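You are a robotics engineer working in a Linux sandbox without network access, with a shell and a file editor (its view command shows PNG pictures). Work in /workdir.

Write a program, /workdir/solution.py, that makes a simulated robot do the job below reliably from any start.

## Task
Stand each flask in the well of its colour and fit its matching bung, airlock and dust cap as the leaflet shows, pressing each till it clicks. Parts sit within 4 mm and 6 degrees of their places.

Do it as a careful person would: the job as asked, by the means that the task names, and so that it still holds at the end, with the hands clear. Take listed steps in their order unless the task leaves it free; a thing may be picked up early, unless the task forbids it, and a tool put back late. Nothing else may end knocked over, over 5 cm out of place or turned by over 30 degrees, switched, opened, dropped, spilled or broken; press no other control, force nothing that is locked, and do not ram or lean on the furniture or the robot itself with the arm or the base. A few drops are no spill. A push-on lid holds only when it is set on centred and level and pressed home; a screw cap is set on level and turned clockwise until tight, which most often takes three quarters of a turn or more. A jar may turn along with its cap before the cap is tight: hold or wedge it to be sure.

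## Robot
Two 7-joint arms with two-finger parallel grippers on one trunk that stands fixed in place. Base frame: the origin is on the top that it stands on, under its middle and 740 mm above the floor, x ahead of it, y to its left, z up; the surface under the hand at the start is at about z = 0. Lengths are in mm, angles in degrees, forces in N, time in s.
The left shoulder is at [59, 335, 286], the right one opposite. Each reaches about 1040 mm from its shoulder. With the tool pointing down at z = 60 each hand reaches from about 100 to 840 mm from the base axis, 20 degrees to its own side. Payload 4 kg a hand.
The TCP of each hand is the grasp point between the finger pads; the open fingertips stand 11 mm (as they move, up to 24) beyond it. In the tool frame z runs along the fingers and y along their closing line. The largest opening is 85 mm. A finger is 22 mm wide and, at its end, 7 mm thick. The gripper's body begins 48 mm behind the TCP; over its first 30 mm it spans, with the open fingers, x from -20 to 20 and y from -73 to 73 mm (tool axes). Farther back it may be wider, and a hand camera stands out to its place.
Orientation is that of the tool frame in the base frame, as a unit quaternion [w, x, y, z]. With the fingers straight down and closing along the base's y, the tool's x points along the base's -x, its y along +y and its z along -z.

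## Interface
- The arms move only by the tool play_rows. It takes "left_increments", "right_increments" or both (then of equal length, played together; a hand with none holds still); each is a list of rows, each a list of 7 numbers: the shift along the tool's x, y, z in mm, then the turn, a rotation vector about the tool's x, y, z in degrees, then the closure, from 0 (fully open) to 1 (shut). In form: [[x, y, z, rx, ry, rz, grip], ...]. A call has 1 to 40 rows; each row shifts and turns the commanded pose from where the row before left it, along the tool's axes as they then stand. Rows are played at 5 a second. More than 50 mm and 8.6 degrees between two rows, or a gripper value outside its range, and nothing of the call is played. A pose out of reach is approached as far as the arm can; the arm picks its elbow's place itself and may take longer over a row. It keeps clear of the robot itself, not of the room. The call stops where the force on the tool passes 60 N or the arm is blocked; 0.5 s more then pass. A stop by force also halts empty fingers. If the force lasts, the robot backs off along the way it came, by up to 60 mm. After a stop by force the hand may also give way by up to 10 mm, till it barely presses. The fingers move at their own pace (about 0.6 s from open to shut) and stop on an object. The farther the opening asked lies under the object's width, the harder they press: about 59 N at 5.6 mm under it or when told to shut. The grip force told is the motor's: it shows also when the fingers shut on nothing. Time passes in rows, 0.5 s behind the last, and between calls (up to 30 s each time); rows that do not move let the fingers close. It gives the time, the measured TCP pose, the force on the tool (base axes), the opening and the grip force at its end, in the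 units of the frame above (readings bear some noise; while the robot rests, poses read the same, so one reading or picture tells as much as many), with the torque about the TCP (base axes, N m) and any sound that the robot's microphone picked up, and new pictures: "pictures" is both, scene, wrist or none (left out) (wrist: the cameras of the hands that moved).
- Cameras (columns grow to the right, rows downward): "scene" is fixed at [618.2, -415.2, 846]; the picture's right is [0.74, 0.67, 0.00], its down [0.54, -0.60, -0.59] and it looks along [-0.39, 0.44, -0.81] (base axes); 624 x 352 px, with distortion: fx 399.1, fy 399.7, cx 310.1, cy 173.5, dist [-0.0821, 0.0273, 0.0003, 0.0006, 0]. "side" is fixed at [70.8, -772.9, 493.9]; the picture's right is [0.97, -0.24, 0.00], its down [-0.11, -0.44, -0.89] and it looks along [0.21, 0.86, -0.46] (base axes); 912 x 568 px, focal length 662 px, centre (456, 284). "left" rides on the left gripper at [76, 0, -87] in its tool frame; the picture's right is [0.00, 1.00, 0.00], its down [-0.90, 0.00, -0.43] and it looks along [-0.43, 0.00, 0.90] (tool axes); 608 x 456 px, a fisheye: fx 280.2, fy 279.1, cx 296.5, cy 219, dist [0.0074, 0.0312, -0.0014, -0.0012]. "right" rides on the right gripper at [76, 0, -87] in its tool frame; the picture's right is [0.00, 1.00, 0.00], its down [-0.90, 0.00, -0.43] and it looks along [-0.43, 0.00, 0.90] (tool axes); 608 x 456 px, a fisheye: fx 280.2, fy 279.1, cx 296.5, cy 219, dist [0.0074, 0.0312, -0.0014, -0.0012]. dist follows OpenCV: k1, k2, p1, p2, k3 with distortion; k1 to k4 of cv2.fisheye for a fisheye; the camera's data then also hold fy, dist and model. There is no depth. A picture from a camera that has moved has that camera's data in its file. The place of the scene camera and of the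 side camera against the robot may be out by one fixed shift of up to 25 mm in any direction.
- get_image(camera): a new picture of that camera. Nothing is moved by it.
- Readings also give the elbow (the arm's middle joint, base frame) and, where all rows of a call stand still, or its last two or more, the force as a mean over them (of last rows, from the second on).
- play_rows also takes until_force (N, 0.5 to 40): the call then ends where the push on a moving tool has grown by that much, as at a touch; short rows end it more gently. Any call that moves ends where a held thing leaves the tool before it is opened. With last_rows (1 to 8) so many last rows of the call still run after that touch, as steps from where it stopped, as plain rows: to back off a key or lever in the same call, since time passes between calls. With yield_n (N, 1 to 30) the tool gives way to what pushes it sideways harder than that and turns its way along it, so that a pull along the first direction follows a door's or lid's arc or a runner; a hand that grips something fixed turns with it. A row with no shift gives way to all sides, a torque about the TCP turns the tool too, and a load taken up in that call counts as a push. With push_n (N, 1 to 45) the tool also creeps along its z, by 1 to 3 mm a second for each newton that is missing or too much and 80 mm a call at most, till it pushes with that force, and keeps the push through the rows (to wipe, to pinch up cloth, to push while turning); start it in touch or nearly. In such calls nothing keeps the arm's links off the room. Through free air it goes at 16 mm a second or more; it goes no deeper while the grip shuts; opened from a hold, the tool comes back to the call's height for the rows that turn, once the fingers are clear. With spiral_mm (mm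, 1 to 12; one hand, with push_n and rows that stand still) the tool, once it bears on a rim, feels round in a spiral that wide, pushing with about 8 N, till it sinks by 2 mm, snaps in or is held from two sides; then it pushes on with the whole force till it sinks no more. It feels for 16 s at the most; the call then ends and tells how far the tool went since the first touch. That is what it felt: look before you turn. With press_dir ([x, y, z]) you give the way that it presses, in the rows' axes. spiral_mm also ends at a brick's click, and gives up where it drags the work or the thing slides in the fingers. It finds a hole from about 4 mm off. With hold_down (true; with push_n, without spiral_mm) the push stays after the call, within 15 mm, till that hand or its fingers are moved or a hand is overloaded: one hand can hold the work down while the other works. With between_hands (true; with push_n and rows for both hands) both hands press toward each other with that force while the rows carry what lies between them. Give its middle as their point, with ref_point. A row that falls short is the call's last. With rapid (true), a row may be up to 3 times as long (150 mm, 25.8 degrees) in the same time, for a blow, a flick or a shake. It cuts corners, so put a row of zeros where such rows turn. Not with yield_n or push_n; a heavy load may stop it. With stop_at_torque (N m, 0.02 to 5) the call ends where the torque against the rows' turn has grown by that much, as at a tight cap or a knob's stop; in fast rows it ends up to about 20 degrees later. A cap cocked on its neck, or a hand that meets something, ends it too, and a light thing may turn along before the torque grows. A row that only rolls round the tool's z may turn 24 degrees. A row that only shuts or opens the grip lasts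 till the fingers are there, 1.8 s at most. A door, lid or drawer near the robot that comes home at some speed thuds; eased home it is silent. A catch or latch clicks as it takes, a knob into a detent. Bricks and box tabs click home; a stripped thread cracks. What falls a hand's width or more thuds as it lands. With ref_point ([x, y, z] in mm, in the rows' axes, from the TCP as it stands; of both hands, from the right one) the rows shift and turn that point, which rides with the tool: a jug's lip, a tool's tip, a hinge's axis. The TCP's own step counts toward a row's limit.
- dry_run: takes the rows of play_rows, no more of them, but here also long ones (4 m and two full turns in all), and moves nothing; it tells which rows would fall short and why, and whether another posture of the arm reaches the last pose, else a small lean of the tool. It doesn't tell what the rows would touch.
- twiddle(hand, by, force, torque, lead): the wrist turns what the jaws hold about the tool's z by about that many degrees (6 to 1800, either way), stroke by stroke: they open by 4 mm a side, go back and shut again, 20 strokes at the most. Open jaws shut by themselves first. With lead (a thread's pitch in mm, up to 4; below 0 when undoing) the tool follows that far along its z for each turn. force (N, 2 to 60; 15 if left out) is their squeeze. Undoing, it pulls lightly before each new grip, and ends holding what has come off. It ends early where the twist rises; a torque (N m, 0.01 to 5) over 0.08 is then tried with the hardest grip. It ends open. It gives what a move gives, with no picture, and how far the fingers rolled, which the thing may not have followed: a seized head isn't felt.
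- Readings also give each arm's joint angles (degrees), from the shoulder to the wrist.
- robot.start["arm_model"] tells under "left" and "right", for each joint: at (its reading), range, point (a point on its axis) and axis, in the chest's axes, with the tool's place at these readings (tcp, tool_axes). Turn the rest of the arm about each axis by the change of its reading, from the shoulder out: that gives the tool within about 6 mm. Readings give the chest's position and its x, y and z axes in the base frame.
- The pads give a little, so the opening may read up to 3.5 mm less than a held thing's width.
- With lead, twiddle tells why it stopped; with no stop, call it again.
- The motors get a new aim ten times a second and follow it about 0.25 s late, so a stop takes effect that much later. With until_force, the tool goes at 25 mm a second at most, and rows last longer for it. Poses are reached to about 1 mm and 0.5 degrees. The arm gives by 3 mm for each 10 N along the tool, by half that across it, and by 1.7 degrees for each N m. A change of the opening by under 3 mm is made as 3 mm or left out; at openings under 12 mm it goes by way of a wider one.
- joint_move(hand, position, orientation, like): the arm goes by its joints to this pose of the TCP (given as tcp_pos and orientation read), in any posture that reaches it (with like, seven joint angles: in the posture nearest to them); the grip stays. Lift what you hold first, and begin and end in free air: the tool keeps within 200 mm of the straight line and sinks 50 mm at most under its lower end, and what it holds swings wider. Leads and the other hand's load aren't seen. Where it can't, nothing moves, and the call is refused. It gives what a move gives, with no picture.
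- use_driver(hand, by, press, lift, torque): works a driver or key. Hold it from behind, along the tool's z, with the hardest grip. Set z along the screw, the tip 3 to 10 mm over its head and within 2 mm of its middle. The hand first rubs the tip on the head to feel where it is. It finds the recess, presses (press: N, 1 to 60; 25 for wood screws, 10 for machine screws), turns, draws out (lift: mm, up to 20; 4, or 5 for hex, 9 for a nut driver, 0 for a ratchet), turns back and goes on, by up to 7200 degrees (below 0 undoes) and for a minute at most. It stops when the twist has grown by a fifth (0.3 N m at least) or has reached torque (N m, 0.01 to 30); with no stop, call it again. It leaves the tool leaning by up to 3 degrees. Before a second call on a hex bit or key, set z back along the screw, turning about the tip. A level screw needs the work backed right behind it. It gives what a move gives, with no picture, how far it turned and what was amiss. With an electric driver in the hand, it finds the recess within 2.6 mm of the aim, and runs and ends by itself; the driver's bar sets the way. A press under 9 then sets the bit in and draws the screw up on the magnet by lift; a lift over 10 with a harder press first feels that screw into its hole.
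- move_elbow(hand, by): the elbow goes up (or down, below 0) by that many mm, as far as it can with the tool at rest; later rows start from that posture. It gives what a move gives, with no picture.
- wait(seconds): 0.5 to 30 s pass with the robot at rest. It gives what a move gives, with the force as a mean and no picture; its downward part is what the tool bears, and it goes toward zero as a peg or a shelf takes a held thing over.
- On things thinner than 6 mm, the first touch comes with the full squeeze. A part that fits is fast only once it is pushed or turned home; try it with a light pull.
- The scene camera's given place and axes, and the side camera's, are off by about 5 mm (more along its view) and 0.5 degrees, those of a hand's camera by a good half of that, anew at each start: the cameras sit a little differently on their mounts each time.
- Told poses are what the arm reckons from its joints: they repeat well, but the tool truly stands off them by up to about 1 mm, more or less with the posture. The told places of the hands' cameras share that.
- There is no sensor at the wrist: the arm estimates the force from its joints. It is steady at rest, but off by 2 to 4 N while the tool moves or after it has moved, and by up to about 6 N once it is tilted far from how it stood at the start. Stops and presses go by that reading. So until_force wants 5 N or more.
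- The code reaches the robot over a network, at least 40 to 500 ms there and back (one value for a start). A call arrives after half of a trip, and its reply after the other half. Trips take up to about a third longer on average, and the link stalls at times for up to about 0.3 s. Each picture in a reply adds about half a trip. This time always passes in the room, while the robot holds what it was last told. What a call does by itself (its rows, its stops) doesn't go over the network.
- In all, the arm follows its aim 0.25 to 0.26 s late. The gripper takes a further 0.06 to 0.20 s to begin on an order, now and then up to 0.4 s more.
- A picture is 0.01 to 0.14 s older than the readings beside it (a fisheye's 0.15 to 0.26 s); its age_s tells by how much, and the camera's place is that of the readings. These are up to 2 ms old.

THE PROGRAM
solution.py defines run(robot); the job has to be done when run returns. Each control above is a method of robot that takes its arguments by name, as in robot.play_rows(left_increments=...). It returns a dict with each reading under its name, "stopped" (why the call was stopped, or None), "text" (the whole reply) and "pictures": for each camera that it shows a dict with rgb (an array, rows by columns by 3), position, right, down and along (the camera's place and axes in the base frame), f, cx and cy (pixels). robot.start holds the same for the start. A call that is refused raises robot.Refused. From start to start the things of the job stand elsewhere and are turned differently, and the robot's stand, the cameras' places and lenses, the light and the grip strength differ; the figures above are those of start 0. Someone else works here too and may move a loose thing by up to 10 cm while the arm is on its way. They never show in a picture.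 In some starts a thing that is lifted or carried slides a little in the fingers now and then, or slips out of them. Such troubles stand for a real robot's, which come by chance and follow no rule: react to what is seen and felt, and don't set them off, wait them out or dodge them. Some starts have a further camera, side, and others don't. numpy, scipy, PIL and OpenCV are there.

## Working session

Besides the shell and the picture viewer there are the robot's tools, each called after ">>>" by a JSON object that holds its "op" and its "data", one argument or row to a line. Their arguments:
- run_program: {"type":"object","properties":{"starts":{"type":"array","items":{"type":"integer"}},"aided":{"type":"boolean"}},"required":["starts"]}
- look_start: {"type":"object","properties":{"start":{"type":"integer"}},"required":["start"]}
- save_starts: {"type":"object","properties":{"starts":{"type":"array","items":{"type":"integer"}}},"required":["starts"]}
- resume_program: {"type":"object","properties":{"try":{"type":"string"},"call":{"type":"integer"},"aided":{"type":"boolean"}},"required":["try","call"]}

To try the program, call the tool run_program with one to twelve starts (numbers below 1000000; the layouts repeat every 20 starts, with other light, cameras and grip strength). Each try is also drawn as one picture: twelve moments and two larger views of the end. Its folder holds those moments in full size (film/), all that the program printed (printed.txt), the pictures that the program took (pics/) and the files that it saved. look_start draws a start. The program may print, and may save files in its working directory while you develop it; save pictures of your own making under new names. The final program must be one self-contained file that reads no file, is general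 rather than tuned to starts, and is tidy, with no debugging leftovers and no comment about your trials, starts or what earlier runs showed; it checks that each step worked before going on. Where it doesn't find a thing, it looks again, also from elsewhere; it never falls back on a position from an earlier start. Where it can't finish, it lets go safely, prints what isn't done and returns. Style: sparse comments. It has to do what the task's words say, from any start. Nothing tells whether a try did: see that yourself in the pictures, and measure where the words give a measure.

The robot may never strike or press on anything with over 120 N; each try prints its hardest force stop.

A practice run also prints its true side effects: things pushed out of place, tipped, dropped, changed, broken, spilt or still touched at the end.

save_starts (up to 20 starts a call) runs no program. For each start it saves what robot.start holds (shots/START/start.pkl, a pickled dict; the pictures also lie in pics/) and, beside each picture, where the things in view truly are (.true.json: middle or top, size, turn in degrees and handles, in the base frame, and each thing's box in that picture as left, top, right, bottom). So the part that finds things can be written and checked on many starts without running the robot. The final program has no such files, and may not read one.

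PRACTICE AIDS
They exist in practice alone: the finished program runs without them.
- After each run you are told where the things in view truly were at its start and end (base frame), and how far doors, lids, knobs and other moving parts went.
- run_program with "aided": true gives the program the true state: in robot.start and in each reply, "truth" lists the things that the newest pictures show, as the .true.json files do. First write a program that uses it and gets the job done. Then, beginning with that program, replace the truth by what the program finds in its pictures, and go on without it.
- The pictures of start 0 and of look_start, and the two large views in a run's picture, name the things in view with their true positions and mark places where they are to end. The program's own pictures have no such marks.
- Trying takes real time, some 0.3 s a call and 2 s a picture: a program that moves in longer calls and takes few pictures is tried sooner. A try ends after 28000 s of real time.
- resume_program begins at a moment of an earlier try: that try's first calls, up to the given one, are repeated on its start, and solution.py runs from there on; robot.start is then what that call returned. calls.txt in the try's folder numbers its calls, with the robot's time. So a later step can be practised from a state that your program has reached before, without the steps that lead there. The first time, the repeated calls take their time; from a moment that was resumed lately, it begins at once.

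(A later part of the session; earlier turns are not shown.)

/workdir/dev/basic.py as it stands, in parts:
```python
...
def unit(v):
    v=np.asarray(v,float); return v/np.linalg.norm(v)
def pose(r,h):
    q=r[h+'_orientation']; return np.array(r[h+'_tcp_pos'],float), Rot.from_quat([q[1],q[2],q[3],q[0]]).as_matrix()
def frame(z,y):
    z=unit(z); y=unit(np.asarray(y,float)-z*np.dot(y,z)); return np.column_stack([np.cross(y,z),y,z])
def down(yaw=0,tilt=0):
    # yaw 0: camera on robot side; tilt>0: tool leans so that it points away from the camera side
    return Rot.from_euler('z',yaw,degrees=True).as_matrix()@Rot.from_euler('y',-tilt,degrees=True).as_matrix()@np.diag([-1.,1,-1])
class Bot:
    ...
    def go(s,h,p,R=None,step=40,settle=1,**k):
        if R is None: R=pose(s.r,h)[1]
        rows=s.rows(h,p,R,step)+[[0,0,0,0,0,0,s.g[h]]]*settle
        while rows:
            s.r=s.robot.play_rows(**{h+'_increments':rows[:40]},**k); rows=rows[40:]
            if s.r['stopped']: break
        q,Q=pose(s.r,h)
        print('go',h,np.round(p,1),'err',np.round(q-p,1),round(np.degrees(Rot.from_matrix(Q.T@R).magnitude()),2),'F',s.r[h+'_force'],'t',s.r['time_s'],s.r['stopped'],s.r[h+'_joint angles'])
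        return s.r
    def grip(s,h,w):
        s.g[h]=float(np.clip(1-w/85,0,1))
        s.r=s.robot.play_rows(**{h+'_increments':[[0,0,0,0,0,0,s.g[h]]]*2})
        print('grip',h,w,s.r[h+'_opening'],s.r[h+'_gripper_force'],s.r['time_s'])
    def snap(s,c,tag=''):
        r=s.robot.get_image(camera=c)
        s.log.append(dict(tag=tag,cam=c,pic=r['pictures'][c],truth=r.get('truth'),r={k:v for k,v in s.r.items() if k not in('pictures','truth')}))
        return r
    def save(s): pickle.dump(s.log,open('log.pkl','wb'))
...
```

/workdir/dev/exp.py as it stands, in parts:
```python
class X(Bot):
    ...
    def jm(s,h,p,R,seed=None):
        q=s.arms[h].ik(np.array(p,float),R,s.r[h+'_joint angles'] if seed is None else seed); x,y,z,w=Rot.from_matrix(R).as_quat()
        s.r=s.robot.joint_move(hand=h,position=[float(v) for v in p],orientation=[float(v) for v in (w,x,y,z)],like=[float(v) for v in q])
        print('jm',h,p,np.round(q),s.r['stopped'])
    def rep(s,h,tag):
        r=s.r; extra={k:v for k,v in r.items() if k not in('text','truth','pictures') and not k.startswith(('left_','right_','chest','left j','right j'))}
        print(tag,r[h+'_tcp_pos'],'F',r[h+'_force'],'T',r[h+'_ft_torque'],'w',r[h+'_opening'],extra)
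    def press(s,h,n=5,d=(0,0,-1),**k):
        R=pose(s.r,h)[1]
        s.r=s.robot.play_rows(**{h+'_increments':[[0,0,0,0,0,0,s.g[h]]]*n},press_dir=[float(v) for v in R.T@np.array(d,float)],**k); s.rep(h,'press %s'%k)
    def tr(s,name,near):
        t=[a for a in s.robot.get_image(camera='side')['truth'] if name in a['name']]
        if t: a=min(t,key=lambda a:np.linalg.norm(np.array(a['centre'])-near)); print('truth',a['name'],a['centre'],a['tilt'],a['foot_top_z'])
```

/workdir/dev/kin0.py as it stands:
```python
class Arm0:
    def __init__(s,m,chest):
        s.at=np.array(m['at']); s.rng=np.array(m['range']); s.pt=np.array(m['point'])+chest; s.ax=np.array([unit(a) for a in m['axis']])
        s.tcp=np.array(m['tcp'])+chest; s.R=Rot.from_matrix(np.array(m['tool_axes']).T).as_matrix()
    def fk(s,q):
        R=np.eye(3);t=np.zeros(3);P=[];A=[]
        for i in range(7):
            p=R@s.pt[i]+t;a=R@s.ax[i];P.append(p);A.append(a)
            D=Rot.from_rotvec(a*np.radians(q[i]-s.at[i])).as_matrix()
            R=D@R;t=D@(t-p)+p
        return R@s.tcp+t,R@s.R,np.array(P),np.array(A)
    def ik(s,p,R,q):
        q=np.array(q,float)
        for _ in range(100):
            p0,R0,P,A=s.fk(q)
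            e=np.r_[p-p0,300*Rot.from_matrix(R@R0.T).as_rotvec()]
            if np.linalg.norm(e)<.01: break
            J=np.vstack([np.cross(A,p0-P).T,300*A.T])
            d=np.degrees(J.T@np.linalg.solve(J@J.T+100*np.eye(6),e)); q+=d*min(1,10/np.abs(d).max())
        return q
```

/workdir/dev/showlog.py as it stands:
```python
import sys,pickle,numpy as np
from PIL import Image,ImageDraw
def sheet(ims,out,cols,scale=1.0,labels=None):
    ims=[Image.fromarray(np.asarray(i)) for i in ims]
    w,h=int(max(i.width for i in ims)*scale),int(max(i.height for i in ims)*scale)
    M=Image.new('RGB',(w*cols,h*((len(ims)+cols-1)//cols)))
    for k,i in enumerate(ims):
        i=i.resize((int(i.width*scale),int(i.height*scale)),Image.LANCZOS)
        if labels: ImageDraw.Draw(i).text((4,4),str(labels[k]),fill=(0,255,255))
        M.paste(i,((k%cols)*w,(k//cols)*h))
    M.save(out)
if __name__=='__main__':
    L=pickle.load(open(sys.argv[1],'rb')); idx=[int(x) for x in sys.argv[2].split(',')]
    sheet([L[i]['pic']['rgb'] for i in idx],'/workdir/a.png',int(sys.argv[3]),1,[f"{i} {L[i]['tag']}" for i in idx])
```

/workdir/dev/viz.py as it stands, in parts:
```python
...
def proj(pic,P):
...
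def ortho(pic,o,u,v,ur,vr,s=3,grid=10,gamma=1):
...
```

```bash
cd /workdir; grep -v "^go\|^left_\|^right_\|^chest" runs/005_start0/printed.txt | cut -c1-420; tail -2 runs/005_start0/calls.txt
```

```text
grip left 50 50.5 0.0 3.1
grip left 0 31.6 58.8 8.5
grasp [259.8, 229.2, 137.3] F [2.2, 0.4, 0.7] T [-0.13, 0.33, 0.01] w 31.6 {'stopped': None, 'time_s': 8.5}
lifted [259.8, 230.0, 210.9] F [2.5, -0.4, -3.7] T [-0.03, 0.29, -0.01] w 31.6 {'stopped': None, 'time_s': 10.1}
truth nettle flask [260.0, 231.0, 144.0] 0 [82.0, 205.0]
touch [368.9, 49.9, 155.5] F [2.2, 1.3, -2.1] T [-0.21, 0.19, 0.06] w 31.6 {'stopped': "stopped in row 10 (left hand): the force on the tool changed by as much as was asked; the commanded pose now lies on the row's line, as far along as the tool got", 'time_s': 16.5, 'stopped in row 10 (left hand)': "the force on the tool changed by as much as was asked; the commanded pose now lies on the row's line, as far along as 
truth nettle flask [369.0, 50.0, 88.0] 1 [27.0, 150.0]
press {'push_n': 12, 'spiral_mm': 5} [373.5, 47.2, 156.1] F [-0.1, 5.3, 4.0] T [0.3, 0.13, -0.02] w 30.8 {'stopped': None, 'time_s': 33.6, 'the left tool went since the first touch': [4.8, -2.3, 0.6]}
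truth nettle flask [371.0, 48.0, 89.0] 4 [26.0, 153.0]
time_s: 33.6
left joints allow a turn about the tool's z of: [100.0, -360.0]
the left tool went since the first touch: [4.8, -2.3, 0.6]
press {'push_n': 20} [373.4, 46.8, 156.1] F [-2.3, 7.4, 16.8] T [0.44, 0.22, -0.05] w 30.8 {'stopped': None, 'time_s': 35.2}
truth nettle flask [371.0, 48.0, 89.0] 4 [26.0, 153.0]
press {'push_n': 30} [373.5, 45.9, 156.0] F [-3.4, 8.8, 25.2] T [0.35, 0.2, -0.11] w 30.8 {'stopped': None, 'time_s': 36.9}
truth nettle flask [371.0, 48.0, 90.0] 4 [26.0, 153.0]
press {'push_n': 40} [373.4, 45.4, 155.9] F [-6.2, 10.1, 35.3] T [0.37, 0.23, -0.1] w 30.8 {'stopped': None, 'time_s': 38.6}
truth nettle flask [371.0, 47.0, 90.0] 4 [26.0, 153.0]
grip left 50 50.5 0.1 40.5
truth nettle flask [367.0, 49.0, 88.0] 0 [27.0, 149.0]
grip left 0 0.0 36.0 49.6
grasp bung [210.2, 306.3, 168.4] F [-0.6, -0.2, 0.4] T [-0.03, -0.05, -0.01] w 0.0 {'stopped': None, 'time_s': 49.6}
truth rubber bung [210.0, 306.0, 23.0] 0 [9.0, 36.0]
touch [369.4, 50.3, 173.1] F [1.6, 0.0, -0.1] T [-0.05, 0.19, 0.02] w 0.0 {'stopped': "stopped in row 10 (left hand): the force on the tool changed by as much as was asked; the commanded pose now lies on the row's line, as far along as the tool got", 'time_s': 57.6, 'stopped in row 10 (left hand)': "the force on the tool changed by as much as was asked; the commanded pose now lies on the row's line, as far along as t
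truth rubber bung [158.0, -13.0, 14.0] 63 [-12.0, 40.0]
press {'push_n': 12, 'spiral_mm': 5} [369.9, 48.3, 173.1] F [0.0, 2.0, 9.2] T [0.05, -0.14, 0.02] w 0.0 {'stopped': None, 'time_s': 74.9, 'the left tool went since the first touch': [-0.3, -1.4, 0.2]}
truth rubber bung [158.0, -13.0, 14.0] 63 [-12.0, 40.0]
press {'push_n': 20} [370.7, 48.1, 173.0] F [0.0, 2.1, 18.6] T [0.4, -0.1, 0.04] w 0.0 {'stopped': None, 'time_s': 76.5}
truth rubber bung [158.0, -13.0, 14.0] 63 [-12.0, 40.0]
press {'push_n': 30} [372.2, 47.4, 173.1] F [-1.4, 5.0, 31.8] T [0.19, -0.34, 0.11] w 0.0 {'stopped': None, 'time_s': 78.2}
truth rubber bung [158.0, -13.0, 14.0] 63 [-12.0, 40.0]
press {'push_n': 40} [373.5, 47.1, 172.9] F [-0.7, 6.6, 39.4] T [-0.01, -0.29, 0.03] w 0.0 {'stopped': None, 'time_s': 79.9}
truth rubber bung [158.0, -13.0, 14.0] 63 [-12.0, 40.0]
press {'push_n': 45} [374.5, 46.4, 173.0] F [0.6, 6.7, 45.9] T [0.13, -0.26, 0.1] w 0.0 {'stopped': None, 'time_s': 81.6}
truth rubber bung [158.0, -13.0, 14.0] 63 [-12.0, 40.0]
grip left 50 50.0 0.1 83.9
truth rubber bung [158.0, -13.0, 14.0] 63 [-12.0, 40.0]
50 85.2 s get_image
51 88.4 s play_rows
```

```bash
cd /workdir/dev; sed -i "s/and not k.startswith(('left_','right_','chest','left j','right j'))}/and not k.startswith(('left_','right_','chest','left j','right j','stopped i'))}; extra['stopped']=(extra['stopped'] or '')[:60]/" exp.py
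sed -i "s/^        print('go',h/        if np.linalg.norm(q-p)>2.5: print('go',h/; s/s.r\['stopped'\],s.r\[h+'_joint angles'\])/(s.r['stopped'] or '')[:50])/" basic.py
cat > e4.py <<'E'
def run(robot):
    b=X(robot); h='left'
    b.go('right',[350,-300,330])
    b.grip(h,50); b.go(h,[260,230,200]); b.go(h,[260,230,137],step=15); b.grip(h,0)
    b.go(h,[260,230,210],step=20)
    b.go(h,[367,50,210]); b.go(h,[367,50,178],step=10)
    b.go(h,[367,50,140],step=3,until_force=6); b.rep(h,'touch')
    b.press(h,push_n=30); b.go(h,pose(b.r,h)[0]+[0,0,9])
    b.grip(h,50); b.go(h,[367,50,250]); b.snap(h,'placed'); b.tr('nettle',[367,50,100])
    b.jm(h,[250,600,330],down(30),[-50,20,0,100,0,60,100])
    h='right'; b.grip(h,50); b.go(h,[300,100,300]); 
    b.go(h,[210,306,200],down(60)); b.go(h,[210,306,45],step=20); b.grip(h,0); b.rep(h,'grasp bung')
    b.go(h,[210,306,230]); b.snap(h,'held bung'); b.tr('bung',[210,306,200])
    b.go(h,[367,50,230],down(0)); b.go(h,[367+2,50,195],step=10); b.snap(h,'over')
    b.go(h,[367+2,50,160],step=3,until_force=6); b.rep(h,'touch'); b.tr('bung',[367,50,160])
    for f in (10,15,20,25,30,40): b.press(h,push_n=f); b.tr('bung',[367,50,160])
    b.go(h,pose(b.r,h)[0]+[0,0,12]); b.rep(h,'relax')
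    b.grip(h,50); b.go(h,[367,50,250]); b.snap(h,'placed'); b.tr('bung',[367,50,160])
    # red airlock, leaning 45 degrees
    a=np.array([-.139,-.99,0]); z=unit(-a+[0,0,-1]); R=frame(z,np.cross(a,[0,0,1]))
    if R[2,0]<0: R=frame(z,-R[:,1])
    c=np.array([363,-269,15.]); g=c+a*10; p=g-z*14
    b.jm(h,[400,-250,300],down(0)); b.jm(h,p+[0,0,200],R,[-30,50,0,90,0,60,-90]); b.go(h,p-z*50); b.snap(h,'pre'); b.go(h,p,step=10); b.grip(h,0); b.rep(h,'grasp airlock')
    b.go(h,p+[0,0,200]); b.snap(h,'held airlock'); b.tr('airlock',g+[0,0,200])
    al=R.T@a; tip=R.T@(c-30*a-p); print(al,tip)
    R2=down(100,-45); print(R2@al)
    if (R2@al)[2]<.9: R2=down(100,45)
    print(R2@al)
    T=np.array([367,50,163.])-R2@tip
    b.jm(h,T+[0,0,100],R2,[0,30,0,90,0,60,-90]);b.go(h,T+[0,0,10]); b.snap(h,'over'); b.tr('airlock',[367,50,200])
    b.go(h,T-[0,0,25],step=3,until_force=6); b.rep(h,'touch'); b.tr('airlock',[367,50,200])
    for f in (10,15,20,25,30,40): b.press(h,push_n=f); b.tr('airlock',[367,50,200])
    b.go(h,pose(b.r,h)[0]+[0,0,10]); b.rep(h,'relax')
    b.grip(h,55); b.go(h,pose(b.r,h)[0]-R2[:,2]*60); b.snap(h,'placed'); b.tr('airlock',[367,50,200])
    b.go(h,pose(b.r,h)[0]+[0,0,60]); b.jm(h,[400,50,300],down(0),[30,20,-20,90,0,70,130]); b.snap(h,'top')
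    b.go(h,[245,-206,250]); b.go(h,[245,-206,9+24.5],step=20); b.grip(h,0); b.rep(h,'grasp cap')
    b.go(h,[245,-206,280]); b.snap(h,'held cap'); b.snap('side','held cap')
    b.go(h,[367,50,280]); b.go(h,[367+1,50,240],step=10); b.snap(h,'over')
    b.go(h,[367+1,50,200],step=3,until_force=6); b.rep(h,'touch'); b.tr('cap',[367,50,200])
    for f in (10,15,20,25,30,40): b.press(h,push_n=f); b.tr('cap',[367,50,200])
    b.go(h,pose(b.r,h)[0]+[0,0,12]); b.rep(h,'relax')
    b.grip(h,55); b.go(h,[367,50,300]); b.snap(h,'placed'); b.snap('side')
    for n in ('nettle','bung','airlock','cap'): b.tr(n,[367,50,200])
    b.save()
E
cat basic.py kin0.py exp.py e4.py > ../solution.py
```

```text
(no output)
```

>>> {"op": "run_program", "data": {
  "starts": [0],
  "aided": true
}}

```text
start 0: the program crashed; ended at 87 s after 56 calls; force stops 0; side effects: bramble airlock is still touched; picture: runs/006_start0/film.png
truly, at the start (base frame, mm): slate flask stand middle [367.0, 50.0, 27.0], turned 88.0 degrees; ginger flask middle [424.0, 335.0, 70.0], turned 53.0 degrees; nettle flask middle [260.0, 230.0, 70.0], turned 38.0 degrees; bramble flask middle [408.0, 249.0, 70.0], turned 92.0 degrees; rubber bung middle [158.0, -13.0, 14.0], turned 66.0 degrees; airlock middle [428.0, -125.0, 24.0], turned -29.0 degrees; dust cap middle [257.0, 39.0, 16.0], turned -126.0 degrees; rubber bung middle [210.0, 306.0, 23.0], turned 119.0 degrees; airlock middle [296.0, -354.0, 15.0], turned -90.0 degrees; dust cap middle [245.0, -206.0, 16.0], turned -176.0 degrees; rubber bung middle [190.0, -188.0, 23.0], turned 119.0 degrees; airlock middle [363.0, -269.0, 15.0], turned 172.0 degrees; dust cap middle [81.0, -33.0, 7.0], turned 98.0 degrees; airlock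 leaflet middle [617.0, 62.0, 133.0], turned -85.0 degrees; airlock parts board middle [305.0, 60.0, 13.0], turned -90.0 degrees
truly, at the end (base frame, mm): slate flask stand middle [367.0, 50.0, 27.0], turned 88.0 degrees; ginger flask middle [424.0, 335.0, 70.0], turned 53.0 degrees; nettle flask middle [367.0, 50.0, 88.0], turned 39.0 degrees; bramble flask middle [408.0, 249.0, 70.0], turned 92.0 degrees; rubber bung middle [158.0, -13.0, 14.0], turned 66.0 degrees; airlock middle [428.0, -125.0, 24.0], turned -29.0 degrees; dust cap middle [257.0, 39.0, 16.0], turned -126.0 degrees; rubber bung middle [367.0, 50.0, 151.0], turned 59.0 degrees; airlock middle [296.0, -354.0, 15.0], turned -90.0 degrees; dust cap middle [245.0, -206.0, 16.0], turned -176.0 degrees; rubber bung middle [190.0, -188.0, 23.0], turned 119.0 degrees; airlock middle [363.0, -269.0, 214.0], turned 172.0 degrees; dust cap middle [81.0, -33.0, 7.0], turned 98.0 degrees; teal t-shirt middle [308.0, -489.0, 35.0], its own corners (two of the hem, then the upper outer ends) [[333.0, -549.0, 1.0], [286.0, -498.0, 1.0], [319.0, -383.0, 1.0], [348.0, -465.0, 1.0]], the middle of its top edge [330.0, -473.0, 77.0], 17% lying open; airlock parts board middle [305.0, 60.0, 13.0], turned -90.0 degrees
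] 0 [138.0, 165.0]
press {'push_n': 25} [369.0, 50.9, 174.3] F [-2.6, -5.3, 24.4] T [-0.3, 0.34, 0.02] w 30.8 {'stopped': '', 'time_s': 54.5}
truth rubber bung [368.0, 52.0, 152.0] 0 [138.0, 165.0]
press {'push_n': 30} [369.3, 51.2, 174.1] F [-2.9, -6.3, 29.5] T [-0.3, 0.36, 0.04] w 30.8 {'stopped': '', 'time_s': 56.1}
truth rubber bung [369.0, 52.0, 152.0] 0 [138.0, 165.0]
press {'push_n': 40} [369.5, 51.0, 171.8] F [-4.2, -7.9, 39.3] T [-0.45, 0.39, 0.04] w 30.8 {'stopped': '', 'time_s': 57.8, 'heard': 'snap'}
truth rubber bung [369.0, 52.0, 151.0] 1 [137.0, 164.0]
go right [369.5  51.  183.8] err [  0.3  -0.8 -11.9] 0.41 F [-1.0, -5.2, 17.9] t 58.9 
relax [369.8, 50.2, 171.9] F [-1.0, -5.2, 17.9] T [-0.22, 0.23, -0.07] w 30.8 {'stopped': '', 'time_s': 58.9}
grip right 50 50.5 0.0 60.5
go right [367  50 250] err [-0.3 -0.4 -9.8] 0.57 F [0.1, 0.4, -0.2] t 61.7 
truth rubber bung [367.0, 50.0, 151.0] 0 [137.0, 164.0]
jm right [400, -250, 300] [-10.   8. -26. 100.   4.  73. 163.] None
jm right [ 360.23377098 -288.70191892  224.9009282 ] [ -10.   18.   29.  125.  -47.   76. -210.] None
grip right 0 29.2 58.7 85.2
grasp airlock [360.6, -288.5, 25.5] F [-1.5, 0.4, -1.0] T [-0.01, -0.27, -0.16] w 29.2 {'stopped': '', 'time_s': 85.2}
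truth airlock [363.0, -269.0, 214.0] 90 [196.0, 232.0]
[-7.07004390e-01  2.37450925e-17 -7.06799683e-01] [2.82801756e+01 1.70300206e-15 4.22719873e+01]
[-1.73597897e-01  9.84522600e-01 -1.44749995e-04]
[-2.51355729e-05  1.42550918e-04  9.99710448e-01]
Traceback (most recent call last):
  File "solution.py", line 112, in run
    b.jm(h,T+[0,0,100],R2,[0,30,0,90,0,60,-90]);b.go(h,T+[0,0,10]); b.snap(h,'over'); b.tr('airlock',[367,50,200])
    ~~~~^^^^^^^^^^^^^^^^^^^^^^^^^^^^^^^^^^^^^^^
  File "solution.py", line 72, in jm
    s.r=s.robot.joint_move(hand=h,position=[float(v) for v in p],orientation=[float(v) for v in (w,x,y,z)],like=[float(v) for v in q])
        ~~~~~~~~~~~~~~~~~~^^^^^^^^^^^^^^^^^^^^^^^^^^^^^^^^^^^^^^^^^^^^^^^^^^^^^^^^^^^^^^^^^^^^^^^^^^^^^^^^^^^^^^^^^^^^^^^^^^^^^^^^^^^^
Refused: it found no way there; nothing moved
```

```bash
cd /workdir; grep -v "^grip" runs/006_start0/printed.txt | cut -c1-260 | head -48; tail -1 runs/006_start0/calls.txt
```

```text
go left [367  50 140] err [ 0.4  0.  15.3] 0.0 F [0.6, 0.1, -3.5] t 16.2 stopped in row 10 (left hand): the force on the to
touch [367.4, 50.0, 155.3] F [0.6, 0.1, -3.5] T [-0.08, 0.1, 0.1] w 31.6 {'stopped': 'stopped in row 10 (left hand): the force on the tool changed', 'time_s': 16.2}
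press {'push_n': 30} [367.7, 49.5, 155.3] F [-4.5, 5.9, 27.3] T [0.05, 0.11, 0.1] w 31.6 {'stopped': '', 'time_s': 17.8}
go left [367.7  49.5 164.3] err [-0.2  0.3 -9. ] 0.16 F [-1.3, 1.4, 6.9] t 18.8 
go left [367  50 250] err [ 0.2  0.3 -3.8] 0.16 F [0.3, -1.2, -0.3] t 21.9 
truth nettle flask [367.0, 50.0, 88.0] 0 [27.0, 149.0]
jm left [250, 600, 330] [-67.   4. -12.  99.   1.  78. 204.] None
grasp bung [209.2, 306.7, 45.5] F [1.8, 0.2, 0.0] T [-0.16, 0.21, 0.04] w 22.7 {'stopped': '', 'time_s': 39.3}
truth rubber bung [210.0, 306.0, 207.0] 0 [193.0, 220.0]
go right [369  50 160] err [-0.3 -0.4 14.4] 0.11 F [0.1, -0.8, 1.5] t 47.8 stopped in row 9 (right hand): the force on the to
touch [368.7, 49.6, 174.4] F [0.1, -0.8, 1.5] T [-0.06, 0.15, -0.01] w 30.8 {'stopped': 'stopped in row 9 (right hand): the force on the tool changed', 'time_s': 47.8}
truth rubber bung [368.0, 51.0, 152.0] 0 [138.0, 166.0]
press {'push_n': 10} [369.0, 50.5, 174.5] F [-1.0, -2.9, 11.3] T [-0.15, 0.24, -0.02] w 30.8 {'stopped': '', 'time_s': 49.5}
truth rubber bung [368.0, 51.0, 152.0] 0 [138.0, 166.0]
press {'push_n': 15} [369.0, 50.7, 174.5] F [-1.5, -3.0, 14.0] T [-0.25, 0.29, 0.03] w 30.8 {'stopped': '', 'time_s': 51.1}
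truth rubber bung [368.0, 51.0, 152.0] 0 [138.0, 165.0]
press {'push_n': 20} [368.9, 50.8, 174.4] F [-1.9, -4.9, 20.6] T [-0.23, 0.34, 0.0] w 30.8 {'stopped': '', 'time_s': 52.8}
truth rubber bung [368.0, 52.0, 152.0] 0 [138.0, 165.0]
press {'push_n': 25} [369.0, 50.9, 174.3] F [-2.6, -5.3, 24.4] T [-0.3, 0.34, 0.02] w 30.8 {'stopped': '', 'time_s': 54.5}
truth rubber bung [368.0, 52.0, 152.0] 0 [138.0, 165.0]
press {'push_n': 30} [369.3, 51.2, 174.1] F [-2.9, -6.3, 29.5] T [-0.3, 0.36, 0.04] w 30.8 {'stopped': '', 'time_s': 56.1}
truth rubber bung [369.0, 52.0, 152.0] 0 [138.0, 165.0]
press {'push_n': 40} [369.5, 51.0, 171.8] F [-4.2, -7.9, 39.3] T [-0.45, 0.39, 0.04] w 30.8 {'stopped': '', 'time_s': 57.8, 'heard': 'snap'}
truth rubber bung [369.0, 52.0, 151.0] 1 [137.0, 164.0]
go right [369.5  51.  183.8] err [  0.3  -0.8 -11.9] 0.41 F [-1.0, -5.2, 17.9] t 58.9 
relax [369.8, 50.2, 171.9] F [-1.0, -5.2, 17.9] T [-0.22, 0.23, -0.07] w 30.8 {'stopped': '', 'time_s': 58.9}
go right [367  50 250] err [-0.3 -0.4 -9.8] 0.57 F [0.1, 0.4, -0.2] t 61.7 
truth rubber bung [367.0, 50.0, 151.0] 0 [137.0, 164.0]
jm right [400, -250, 300] [-10.   8. -26. 100.   4.  73. 163.] None
jm right [ 360.23377098 -288.70191892  224.9009282 ] [ -10.   18.   29.  125.  -47.   76. -210.] None
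grasp airlock [360.6, -288.5, 25.5] F [-1.5, 0.4, -1.0] T [-0.01, -0.27, -0.16] w 29.2 {'stopped': '', 'time_s': 85.2}
truth airlock [363.0, -269.0, 214.0] 90 [196.0, 232.0]
[-7.07004390e-01  2.37450925e-17 -7.06799683e-01] [2.82801756e+01 1.70300206e-15 4.22719873e+01]
[-1.73597897e-01  9.84522600e-01 -1.44749995e-04]
[-2.51355729e-05  1.42550918e-04  9.99710448e-01]
Traceback (most recent call last):
  File "solution.py", line 112, in run
    b.jm(h,T+[0,0,100],R2,[0,30,0,90,0,60,-90]);b.go(h,T+[0,0,10]); b.snap(h,'over'); b.tr('airlock',[367,50,200])
    ~~~~^^^^^^^^^^^^^^^^^^^^^^^^^^^^^^^^^^^^^^^
  File "solution.py", line 72, in jm
    s.r=s.robot.joint_move(hand=h,position=[float(v) for v in p],orientation=[float(v) for v in (w,x,y,z)],like=[float(v) for v in q])
        ~~~~~~~~~~~~~~~~~~^^^^^^^^^^^^^^^^^^^^^^^^^^^^^^^^^^^^^^^^^^^^^^^^^^^^^^^^^^^^^^^^^^^^^^^^^^^^^^^^^^^^^^^^^^^^^^^^^^^^^^^^^^^^
55 87.1 s get_image
```

```bash
mkdir -p /workdir/src; cd /workdir/src; cat > 10_geometry.py <<'E'
"""Stands three flasks in their wells and fits each with its bung, airlock and dust cap.

Lengths are in mm, forces in N; angles are in degrees unless a name says otherwise.
"""
import itertools
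from dataclasses import dataclass, field, replace

import cv2
import numpy as np
from scipy import ndimage
from scipy.spatial.transform import Rotation

UP = np.array([0.0, 0.0, 1.0])


# ---------------------------------------------------------------- geometry

def norm(v):
    return np.sqrt(np.einsum("...i,...i", v, v))


def unit(v):
    v = np.asarray(v, float)
    return v / np.maximum(norm(v), 1e-12)[..., None]


def turn(axis, degrees):
    """Rotation matrices about the x (0), y (1) or z (2) axis."""
    a = np.radians(np.asarray(degrees, float))
    i, j = (axis + 1) % 3, (axis + 2) % 3
    m = np.zeros(a.shape + (3, 3))
    m[..., axis, axis] = 1
    m[..., i, i] = m[..., j, j] = np.cos(a)
    m[..., j, i] = np.sin(a)
    m[..., i, j] = -np.sin(a)
    return m


def rotvec(radians):
    return Rotation.from_rotvec(radians).as_matrix()


def apply(rot, v):
    return np.einsum("...ij,...j->...i", rot, v)


def transposed(rot):
    return np.swapaxes(rot, -1, -2)


def heading(yaw, tilt=90.0):
    return (turn(2, yaw) @ turn(1, tilt))[..., 2]


def angle_between(a, b):
    return np.degrees(np.arccos(np.clip(np.einsum("...i,...i", unit(a), unit(b)), -1, 1)))


def frame_along(axis):
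    """The least turn that takes z to the axis."""
    side = np.cross(UP, axis)
    side = unit(side) if norm(side) > 1e-6 else np.array([1.0, 0, 0])
    return rotvec(side * np.radians(angle_between(UP, axis)))


def tool_down(yaw=0.0, lean=0.0):
    """Fingers down; at yaw 0 the camera is on the robot's side, and a lean points the fingers away from it."""
    return turn(2, yaw) @ turn(1, 180.0 - np.asarray(lean, float))


def grid(*ranges):
    return np.stack(np.meshgrid(*ranges, indexing="ij"), -1).reshape(-1, len(ranges)).astype(float)


def box_distance(excess):
    return norm(np.maximum(excess, 0)) + np.minimum(excess.max(-1), 0)


class Box:
    def __init__(self, centre, half, rot=np.eye(3)):
        self.centre, self.half, self.rot = np.array(centre, float), np.array(half, float), rot
        self.reach = norm(self.half)

    def distance(self, points):
        return box_distance(np.abs((points - self.centre) @ self.rot) - self.half)


class Wedge(Box):
    """A box less what lies above its diagonal, which rises along its own y."""

    def distance(self, points):
        local = (points - self.centre) @ self.rot
        above = local @ unit([0, -self.half[2], self.half[1]])
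        return np.maximum(box_distance(np.abs(local) - self.half), above)


class Cylinder:
    def __init__(self, start, end, radius):
        start, end = np.array(start, float), np.array(end, float)
        self.centre, self.axis = (start + end) / 2, unit(end - start)
        self.half, self.radius = norm(end - start) / 2, radius
        self.reach = np.hypot(self.half, radius)

    def distance(self, points):
        offset = points - self.centre
        along = offset @ self.axis
        across = np.sqrt(np.maximum(np.einsum("...i,...i", offset, offset) - along ** 2, 0)) - self.radius
        along = np.abs(along) - self.half
        return np.hypot(np.maximum(along, 0), np.maximum(across, 0)) + np.minimum(np.maximum(along, across), 0)


class Balls:
    def __init__(self, centres, radii):
        self.centres, self.radii = centres, radii
        self.centre = centres.mean(0)
        self.reach = (norm(centres - self.centre) + radii).max()

    def distance(self, points):
        square = (points ** 2).sum(-1)[..., None] - 2 * points @ self.centres.T + (self.centres ** 2).sum(-1)
        return (np.sqrt(np.maximum(square, 0)) - self.radii).min(-1)


def clearance(solids, centres, radii, most=40.0):
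    """Least gap of each set of balls (..., n, 3) to the solids and the table, capped at most."""
    gaps = np.minimum(centres[..., 2] - radii, most).reshape(-1)
    points = centres.reshape(-1, 3)
    radii = np.broadcast_to(radii, centres.shape[:-1]).reshape(-1)
    square = np.einsum("ij,ij->i", points, points)
    for solid in solids:
        away = square - 2 * points @ solid.centre + solid.centre @ solid.centre
        near = np.flatnonzero(away < (solid.reach + radii + most) ** 2)
        gaps[near] = np.minimum(gaps[near], solid.distance(points[near]) - radii[near])
    return gaps.reshape(centres.shape[:-1]).min(-1)


E
cat > 20_robot_model.py <<'E'
# ---------------------------------------------------------------- the robot's body

PAD_LENGTH, PAD_HALF_WIDTH, FULL_OPENING = 37.5, 11.0, 85.0
CAMERA_IN_TOOL = np.array([76.0, 0.0, -87.0])
MAST = [
    Cylinder([0, 0, 0], [0, 0, 46], 47),
    Box([0, 0, 62], [42, 32, 18]),
    Box([-5, 0, 93], [80, 25, 13]),
    Cylinder([-5, 0, 90], [-260, 0, 900], 27),
]


def fingertip_reach(opening):
    """How far the fingertips stand beyond the TCP."""
    return np.sqrt(57.5 ** 2 - (np.asarray(opening) / 2 - 5.7) ** 2) - 33.0


def finger_balls(opening):
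    """Both fingers with their links, as balls (x, y, z, radius) in the tool frame."""
    face, tip = opening / 2, fingertip_reach(opening)
    balls = []
    for x in (-10, -3.5, 3.5, 10):
        balls += [(x, face + y, tip - z, 1) for y in (1, 6) for z in (1, 6)]
        balls += [(x, face + y, tip - z, 1) for y in (1, 12) for z in (8, 14, 21, 28, 36) if (y, z) != (1, 8)]
    for x in (-6.5, 6.5):
        balls += [(x, face + y, tip - z, 7) for y, z in ((9, 42), (17, 48), (26, 51))]
        for share in (0.25, 0.5, 0.75, 1.0):
            balls.append((x, face + 26 + share * (37 - face), tip - 51 - share * (tip + 37 - 51 + 11), 8))
    for x, share in itertools.product((-12, 12), (0.0, 0.3, 0.6)):
        balls.append((x, face + 7 + share * (6 - face), tip - 45 - share * (tip + 32), 7.5))
    balls = np.array(balls, float)
    return np.vstack([balls, balls * [1, -1, 1, 1]])


BODY_BALLS = np.array(
    [(0, y, -64, 18) for y in (-20, 0, 20)] + [(0, y, -84, 21) for y in (-24, 0, 24)]
    + [(20 * np.cos(a), 20 * np.sin(a), -111, 19) for a in np.arange(8) * np.pi / 4]
    + [(0, 0, z, 41) for z in (-135, -165, -195, -225)] + [(0, 0, -265, 52), (0, 0, -310, 60)]
    + [(-44, y, z, 15) for y in (-7, 7) for z in (-89, -109)]
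    + [(82, 0, -97, 21), (54, 0, -113, 12)] + [(x, y, -151, 20) for x, y in ((66, -30), (66, 0), (66, 30), (44, -22), (44, 22))],
    float)


def tool_balls(opening):
    return np.vstack([finger_balls(opening), BODY_BALLS])


def placed(balls, position, rot):
    """Centres of balls that ride with poses (...,), as (..., n, 3)."""
    return position[..., None, :] + balls[:, :3] @ transposed(rot)


class Arm:
    """Kinematics of one arm. A posture is seven joint angles; the third one picks the elbow's place."""

    LINK_RADII = np.array([56, 54, 54, 58, 68, 52, 48, 48], float)

    def __init__(self, model, chest):
        points = np.vstack([model["point"], model["tcp"]]) + chest
        axes = unit(model["axis"])
        for i, angle in enumerate(model["at"]):
            back = rotvec(-np.radians(angle) * axes[i])
            points[i + 1:] = points[i] + (points[i + 1:] - points[i]) @ back.T
            axes[i + 1:] = axes[i + 1:] @ back.T
        self.sign = np.sign(axes[:, 1] + axes[:, 2])
        self.low, self.high = np.array(model["range"]).T
        self.shoulder = np.array([*points[0, :2], points[1, 2]])
        self.upper = np.array([0, points[2, 1] - points[0, 1], points[3, 2] - points[1, 2]])
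        self.fore = np.array([0, points[4, 1] - points[2, 1], points[5, 2] - points[3, 2]])
        self.hand = points[7, 2] - points[5, 2]
        self.side = np.sign(self.shoulder[1])
        foot = self.shoulder * [1, 1, 0]
        self.column = [Cylinder(foot, foot + 240 * UP, 47.5), Balls(self.shoulder[None], np.array([70.0]))]

    def forward(self, posture):
        """TCP, tool axes, elbow and wrist."""
        q = np.moveaxis(np.asarray(posture) * self.sign, -1, 0)
        rot = turn(2, q[0]) @ turn(1, q[1])
        elbow = self.shoulder + apply(rot, self.upper)
        rot = rot @ turn(2, q[2]) @ turn(1, q[3])
        wrist = elbow + apply(rot, self.fore)
        rot = rot @ turn(2, q[4]) @ turn(1, q[5]) @ turn(2, q[6] + 180)
        return wrist + self.hand * rot[..., 2], rot, elbow, wrist

    def inverse(self, position, rot, swivel, flip):
        """Postures with the elbow up; flip (+1 or -1) is the side to which the wrist bends. NaN out of reach."""
        goal = position - self.hand * rot[..., 2] - self.shoulder
        q3 = np.radians(swivel * self.sign[2])
        (_, o1, l1), (_, o2, l2) = self.upper, self.fore
        a, b = 2 * l1 * l2, 2 * o1 * l2 * np.sin(q3)
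        c = norm(goal) ** 2 - o1 ** 2 - o2 ** 2 - l1 ** 2 - l2 ** 2 - 2 * o1 * o2 * np.cos(q3)
        with np.errstate(invalid="ignore"):
            q3, q4 = np.broadcast_arrays(np.degrees(q3), np.degrees(np.arctan2(b, a) + np.arccos(c / np.hypot(a, b))))
            bend = turn(2, q3) @ turn(1, q4)
            v = self.upper + apply(bend, self.fore)
            ahead = np.sqrt(goal[..., 0] ** 2 + goal[..., 1] ** 2 - v[..., 1] ** 2)
        q1 = np.degrees(np.arctan2(goal[..., 1], goal[..., 0]) - np.arctan2(v[..., 1], ahead))
        q2 = np.degrees(np.arctan2(ahead, goal[..., 2]) - np.arctan2(v[..., 0], v[..., 2]))
        w = transposed(turn(2, q1) @ turn(1, q2) @ bend) @ rot
        q5 = np.degrees(np.arctan2(flip * w[..., 1, 2], flip * w[..., 0, 2]))
        q6 = flip * np.degrees(np.arccos(np.clip(w[..., 2, 2], -1, 1)))
        q7 = np.degrees(np.arctan2(flip * w[..., 2, 1], -flip * w[..., 2, 0])) - 180
        posture = np.stack(np.broadcast_arrays(q1, q2, q3, q4, q5, q6, q7), -1) * self.sign
        return (posture + 180) % 360 - 180

    def slack(self, posture):
        """How far a posture is from the nearest joint's end."""
        return np.nan_to_num(np.minimum(posture - self.low, self.high - posture).min(-1), nan=-999)

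    def link_centres(self, elbow, wrist):
        upper = [self.shoulder + s * (elbow - self.shoulder) for s in (0.25, 0.45, 0.65, 0.83, 1.0)]
        return np.stack(upper + [elbow + s * (wrist - elbow) for s in (0.28, 0.52, 0.76)], -2)

    def solids(self, posture, opening):
        position, rot, elbow, wrist = self.forward(posture)
        balls = np.vstack([BODY_BALLS, [(0, y * (opening / 2 + 10), z, 26) for y in (-1, 1) for z in (0, -35, -70)]])
        return [Balls(self.link_centres(elbow, wrist), self.LINK_RADII), Balls(placed(balls, position, rot), balls[:, 3])]


E
cd /workdir/dev; cat > t.py <<'E'
import pickle,time
exec(open('../src/10_geometry.py').read()+open('../src/20_robot_model.py').read())
from viz import *
st=pickle.load(open('../shots/0/start.pkl','rb'))
for h in ('left','right'):
    a=Arm(st['arm_model'][h],np.array(st['chest position'])); print(a.sign,a.shoulder,a.upper,a.fore,a.hand)
    for l in pickle.load(open('../runs/003_start0/log.pkl','rb'))[5::5]+pickle.load(open('../runs/002_start0/log.pkl','rb'))[5::4]:
        r=l['r'];q=np.array(r[h+'_joint angles']);p,R,e,w=a.forward(q)
        print(np.round(p-r[h+'_tcp_pos'],1),np.round(a.inverse(p,R,q[2],np.sign(q[5]))-q,2))
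print(tool_down(0).round(2),tool_down(0,30).round(2))
L=pickle.load(open('../runs/003_start0/log.pkl','rb'))
ims=[]
for i,k in ((8,0),(10,1)):
    im=ortho(L[i]['pic'],[330,100,250],[-1,0,0],[0,0,1],(-100,110),(-30,200),3,gamma=.6,grid=0)
    for b in tool_balls(85):
        u=b[1] if k==0 else b[0]
        cv2.circle(im,(int((u+100+1)*3),int((200+b[2])*3)),int(b[3]*3),(0,255,0),1)
    ims.append(im)
for i,w in ((1,85),(3,58),(5,30),(7,0)):
    im=(255*(L[i]['pic']['rgb']/255)**.6).astype(np.uint8).copy(); r=L[i]['r']; q=r['left_orientation']
    R=Rotation.from_quat([*q[1:],q[0]]).as_matrix(); B=tool_balls(w); C=placed(B,np.array(r['left_tcp_pos']),R)
    for c,b in zip(C,B):
        if b[2]>-95 and b[0]<40: cv2.circle(im,tuple(int(x) for x in proj(L[i]['pic'],c)),int(280*b[3]/norm(c-L[i]['pic']['position'])),(0,255,0),1)
    ims.append(im)
sheet(ims,'../a.png',3)
E
python3 t.py
```

```text
[-1.  1.  1.  1.  1.  1.  1.] [ 60.1 330.1 285.9] [  0.          11.75791942 420.83389159] [  0.         -12.71691996 314.32803797] 309.50003030866435
[0.6 0.5 0.2] [ 0.  0.  0.  0.  0. -0. -0.]
[0.4 0.4 0.2] [ 0.  0.  0.  0.  0. -0. -0.]
[-0.   0.4  0.4] [-0.  0.  0.  0. -0. -0.  0.]
[0.  0.8 0.5] [ 0.  0.  0.  0.  0.  0. -0.]
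[0.  0.8 0.5] [ 0.  0.  0.  0.  0.  0. -0.]
[ 0.4 -0.   0.4] [-0.  0.  0. -0. -0.  0.  0.]
[ 1.  1. -1.  1. -1.  1. -1.] [  60.1 -329.9  285.9] [  0.         -11.70920203 420.75665122] [  0.          12.73940229 314.35718225] 309.5009909774933
[ 0.5 -0.2  0.5] [-139.57  132.09   -0.      0.   -134.78   -3.32 -193.47]
[ 0.2 -0.1  0. ] [-142.76   90.05   -0.     -0.   -120.31    6.31 -222.08]
[0.2 0.6 0.4] [ -79.51  154.39   -0.      0.   -240.79   71.99 -180.46]
[0.1 0.3 0. ] [-0.  0.  0.  0.  0. -0.  0.]
[-0.5 -0.2 -0. ] [-0. -0. -0. -0. -0.  0.  0.]
[ 0.   0.1 -0. ] [ 0. -0.  0.  0.  0.  0.  0.]
[[-1.  0.  0.]
 [ 0.  1.  0.]
 [-0.  0. -1.]] [[-0.87  0.    0.5 ]
 [ 0.    1.    0.  ]
 [-0.5   0.   -0.87]]
```

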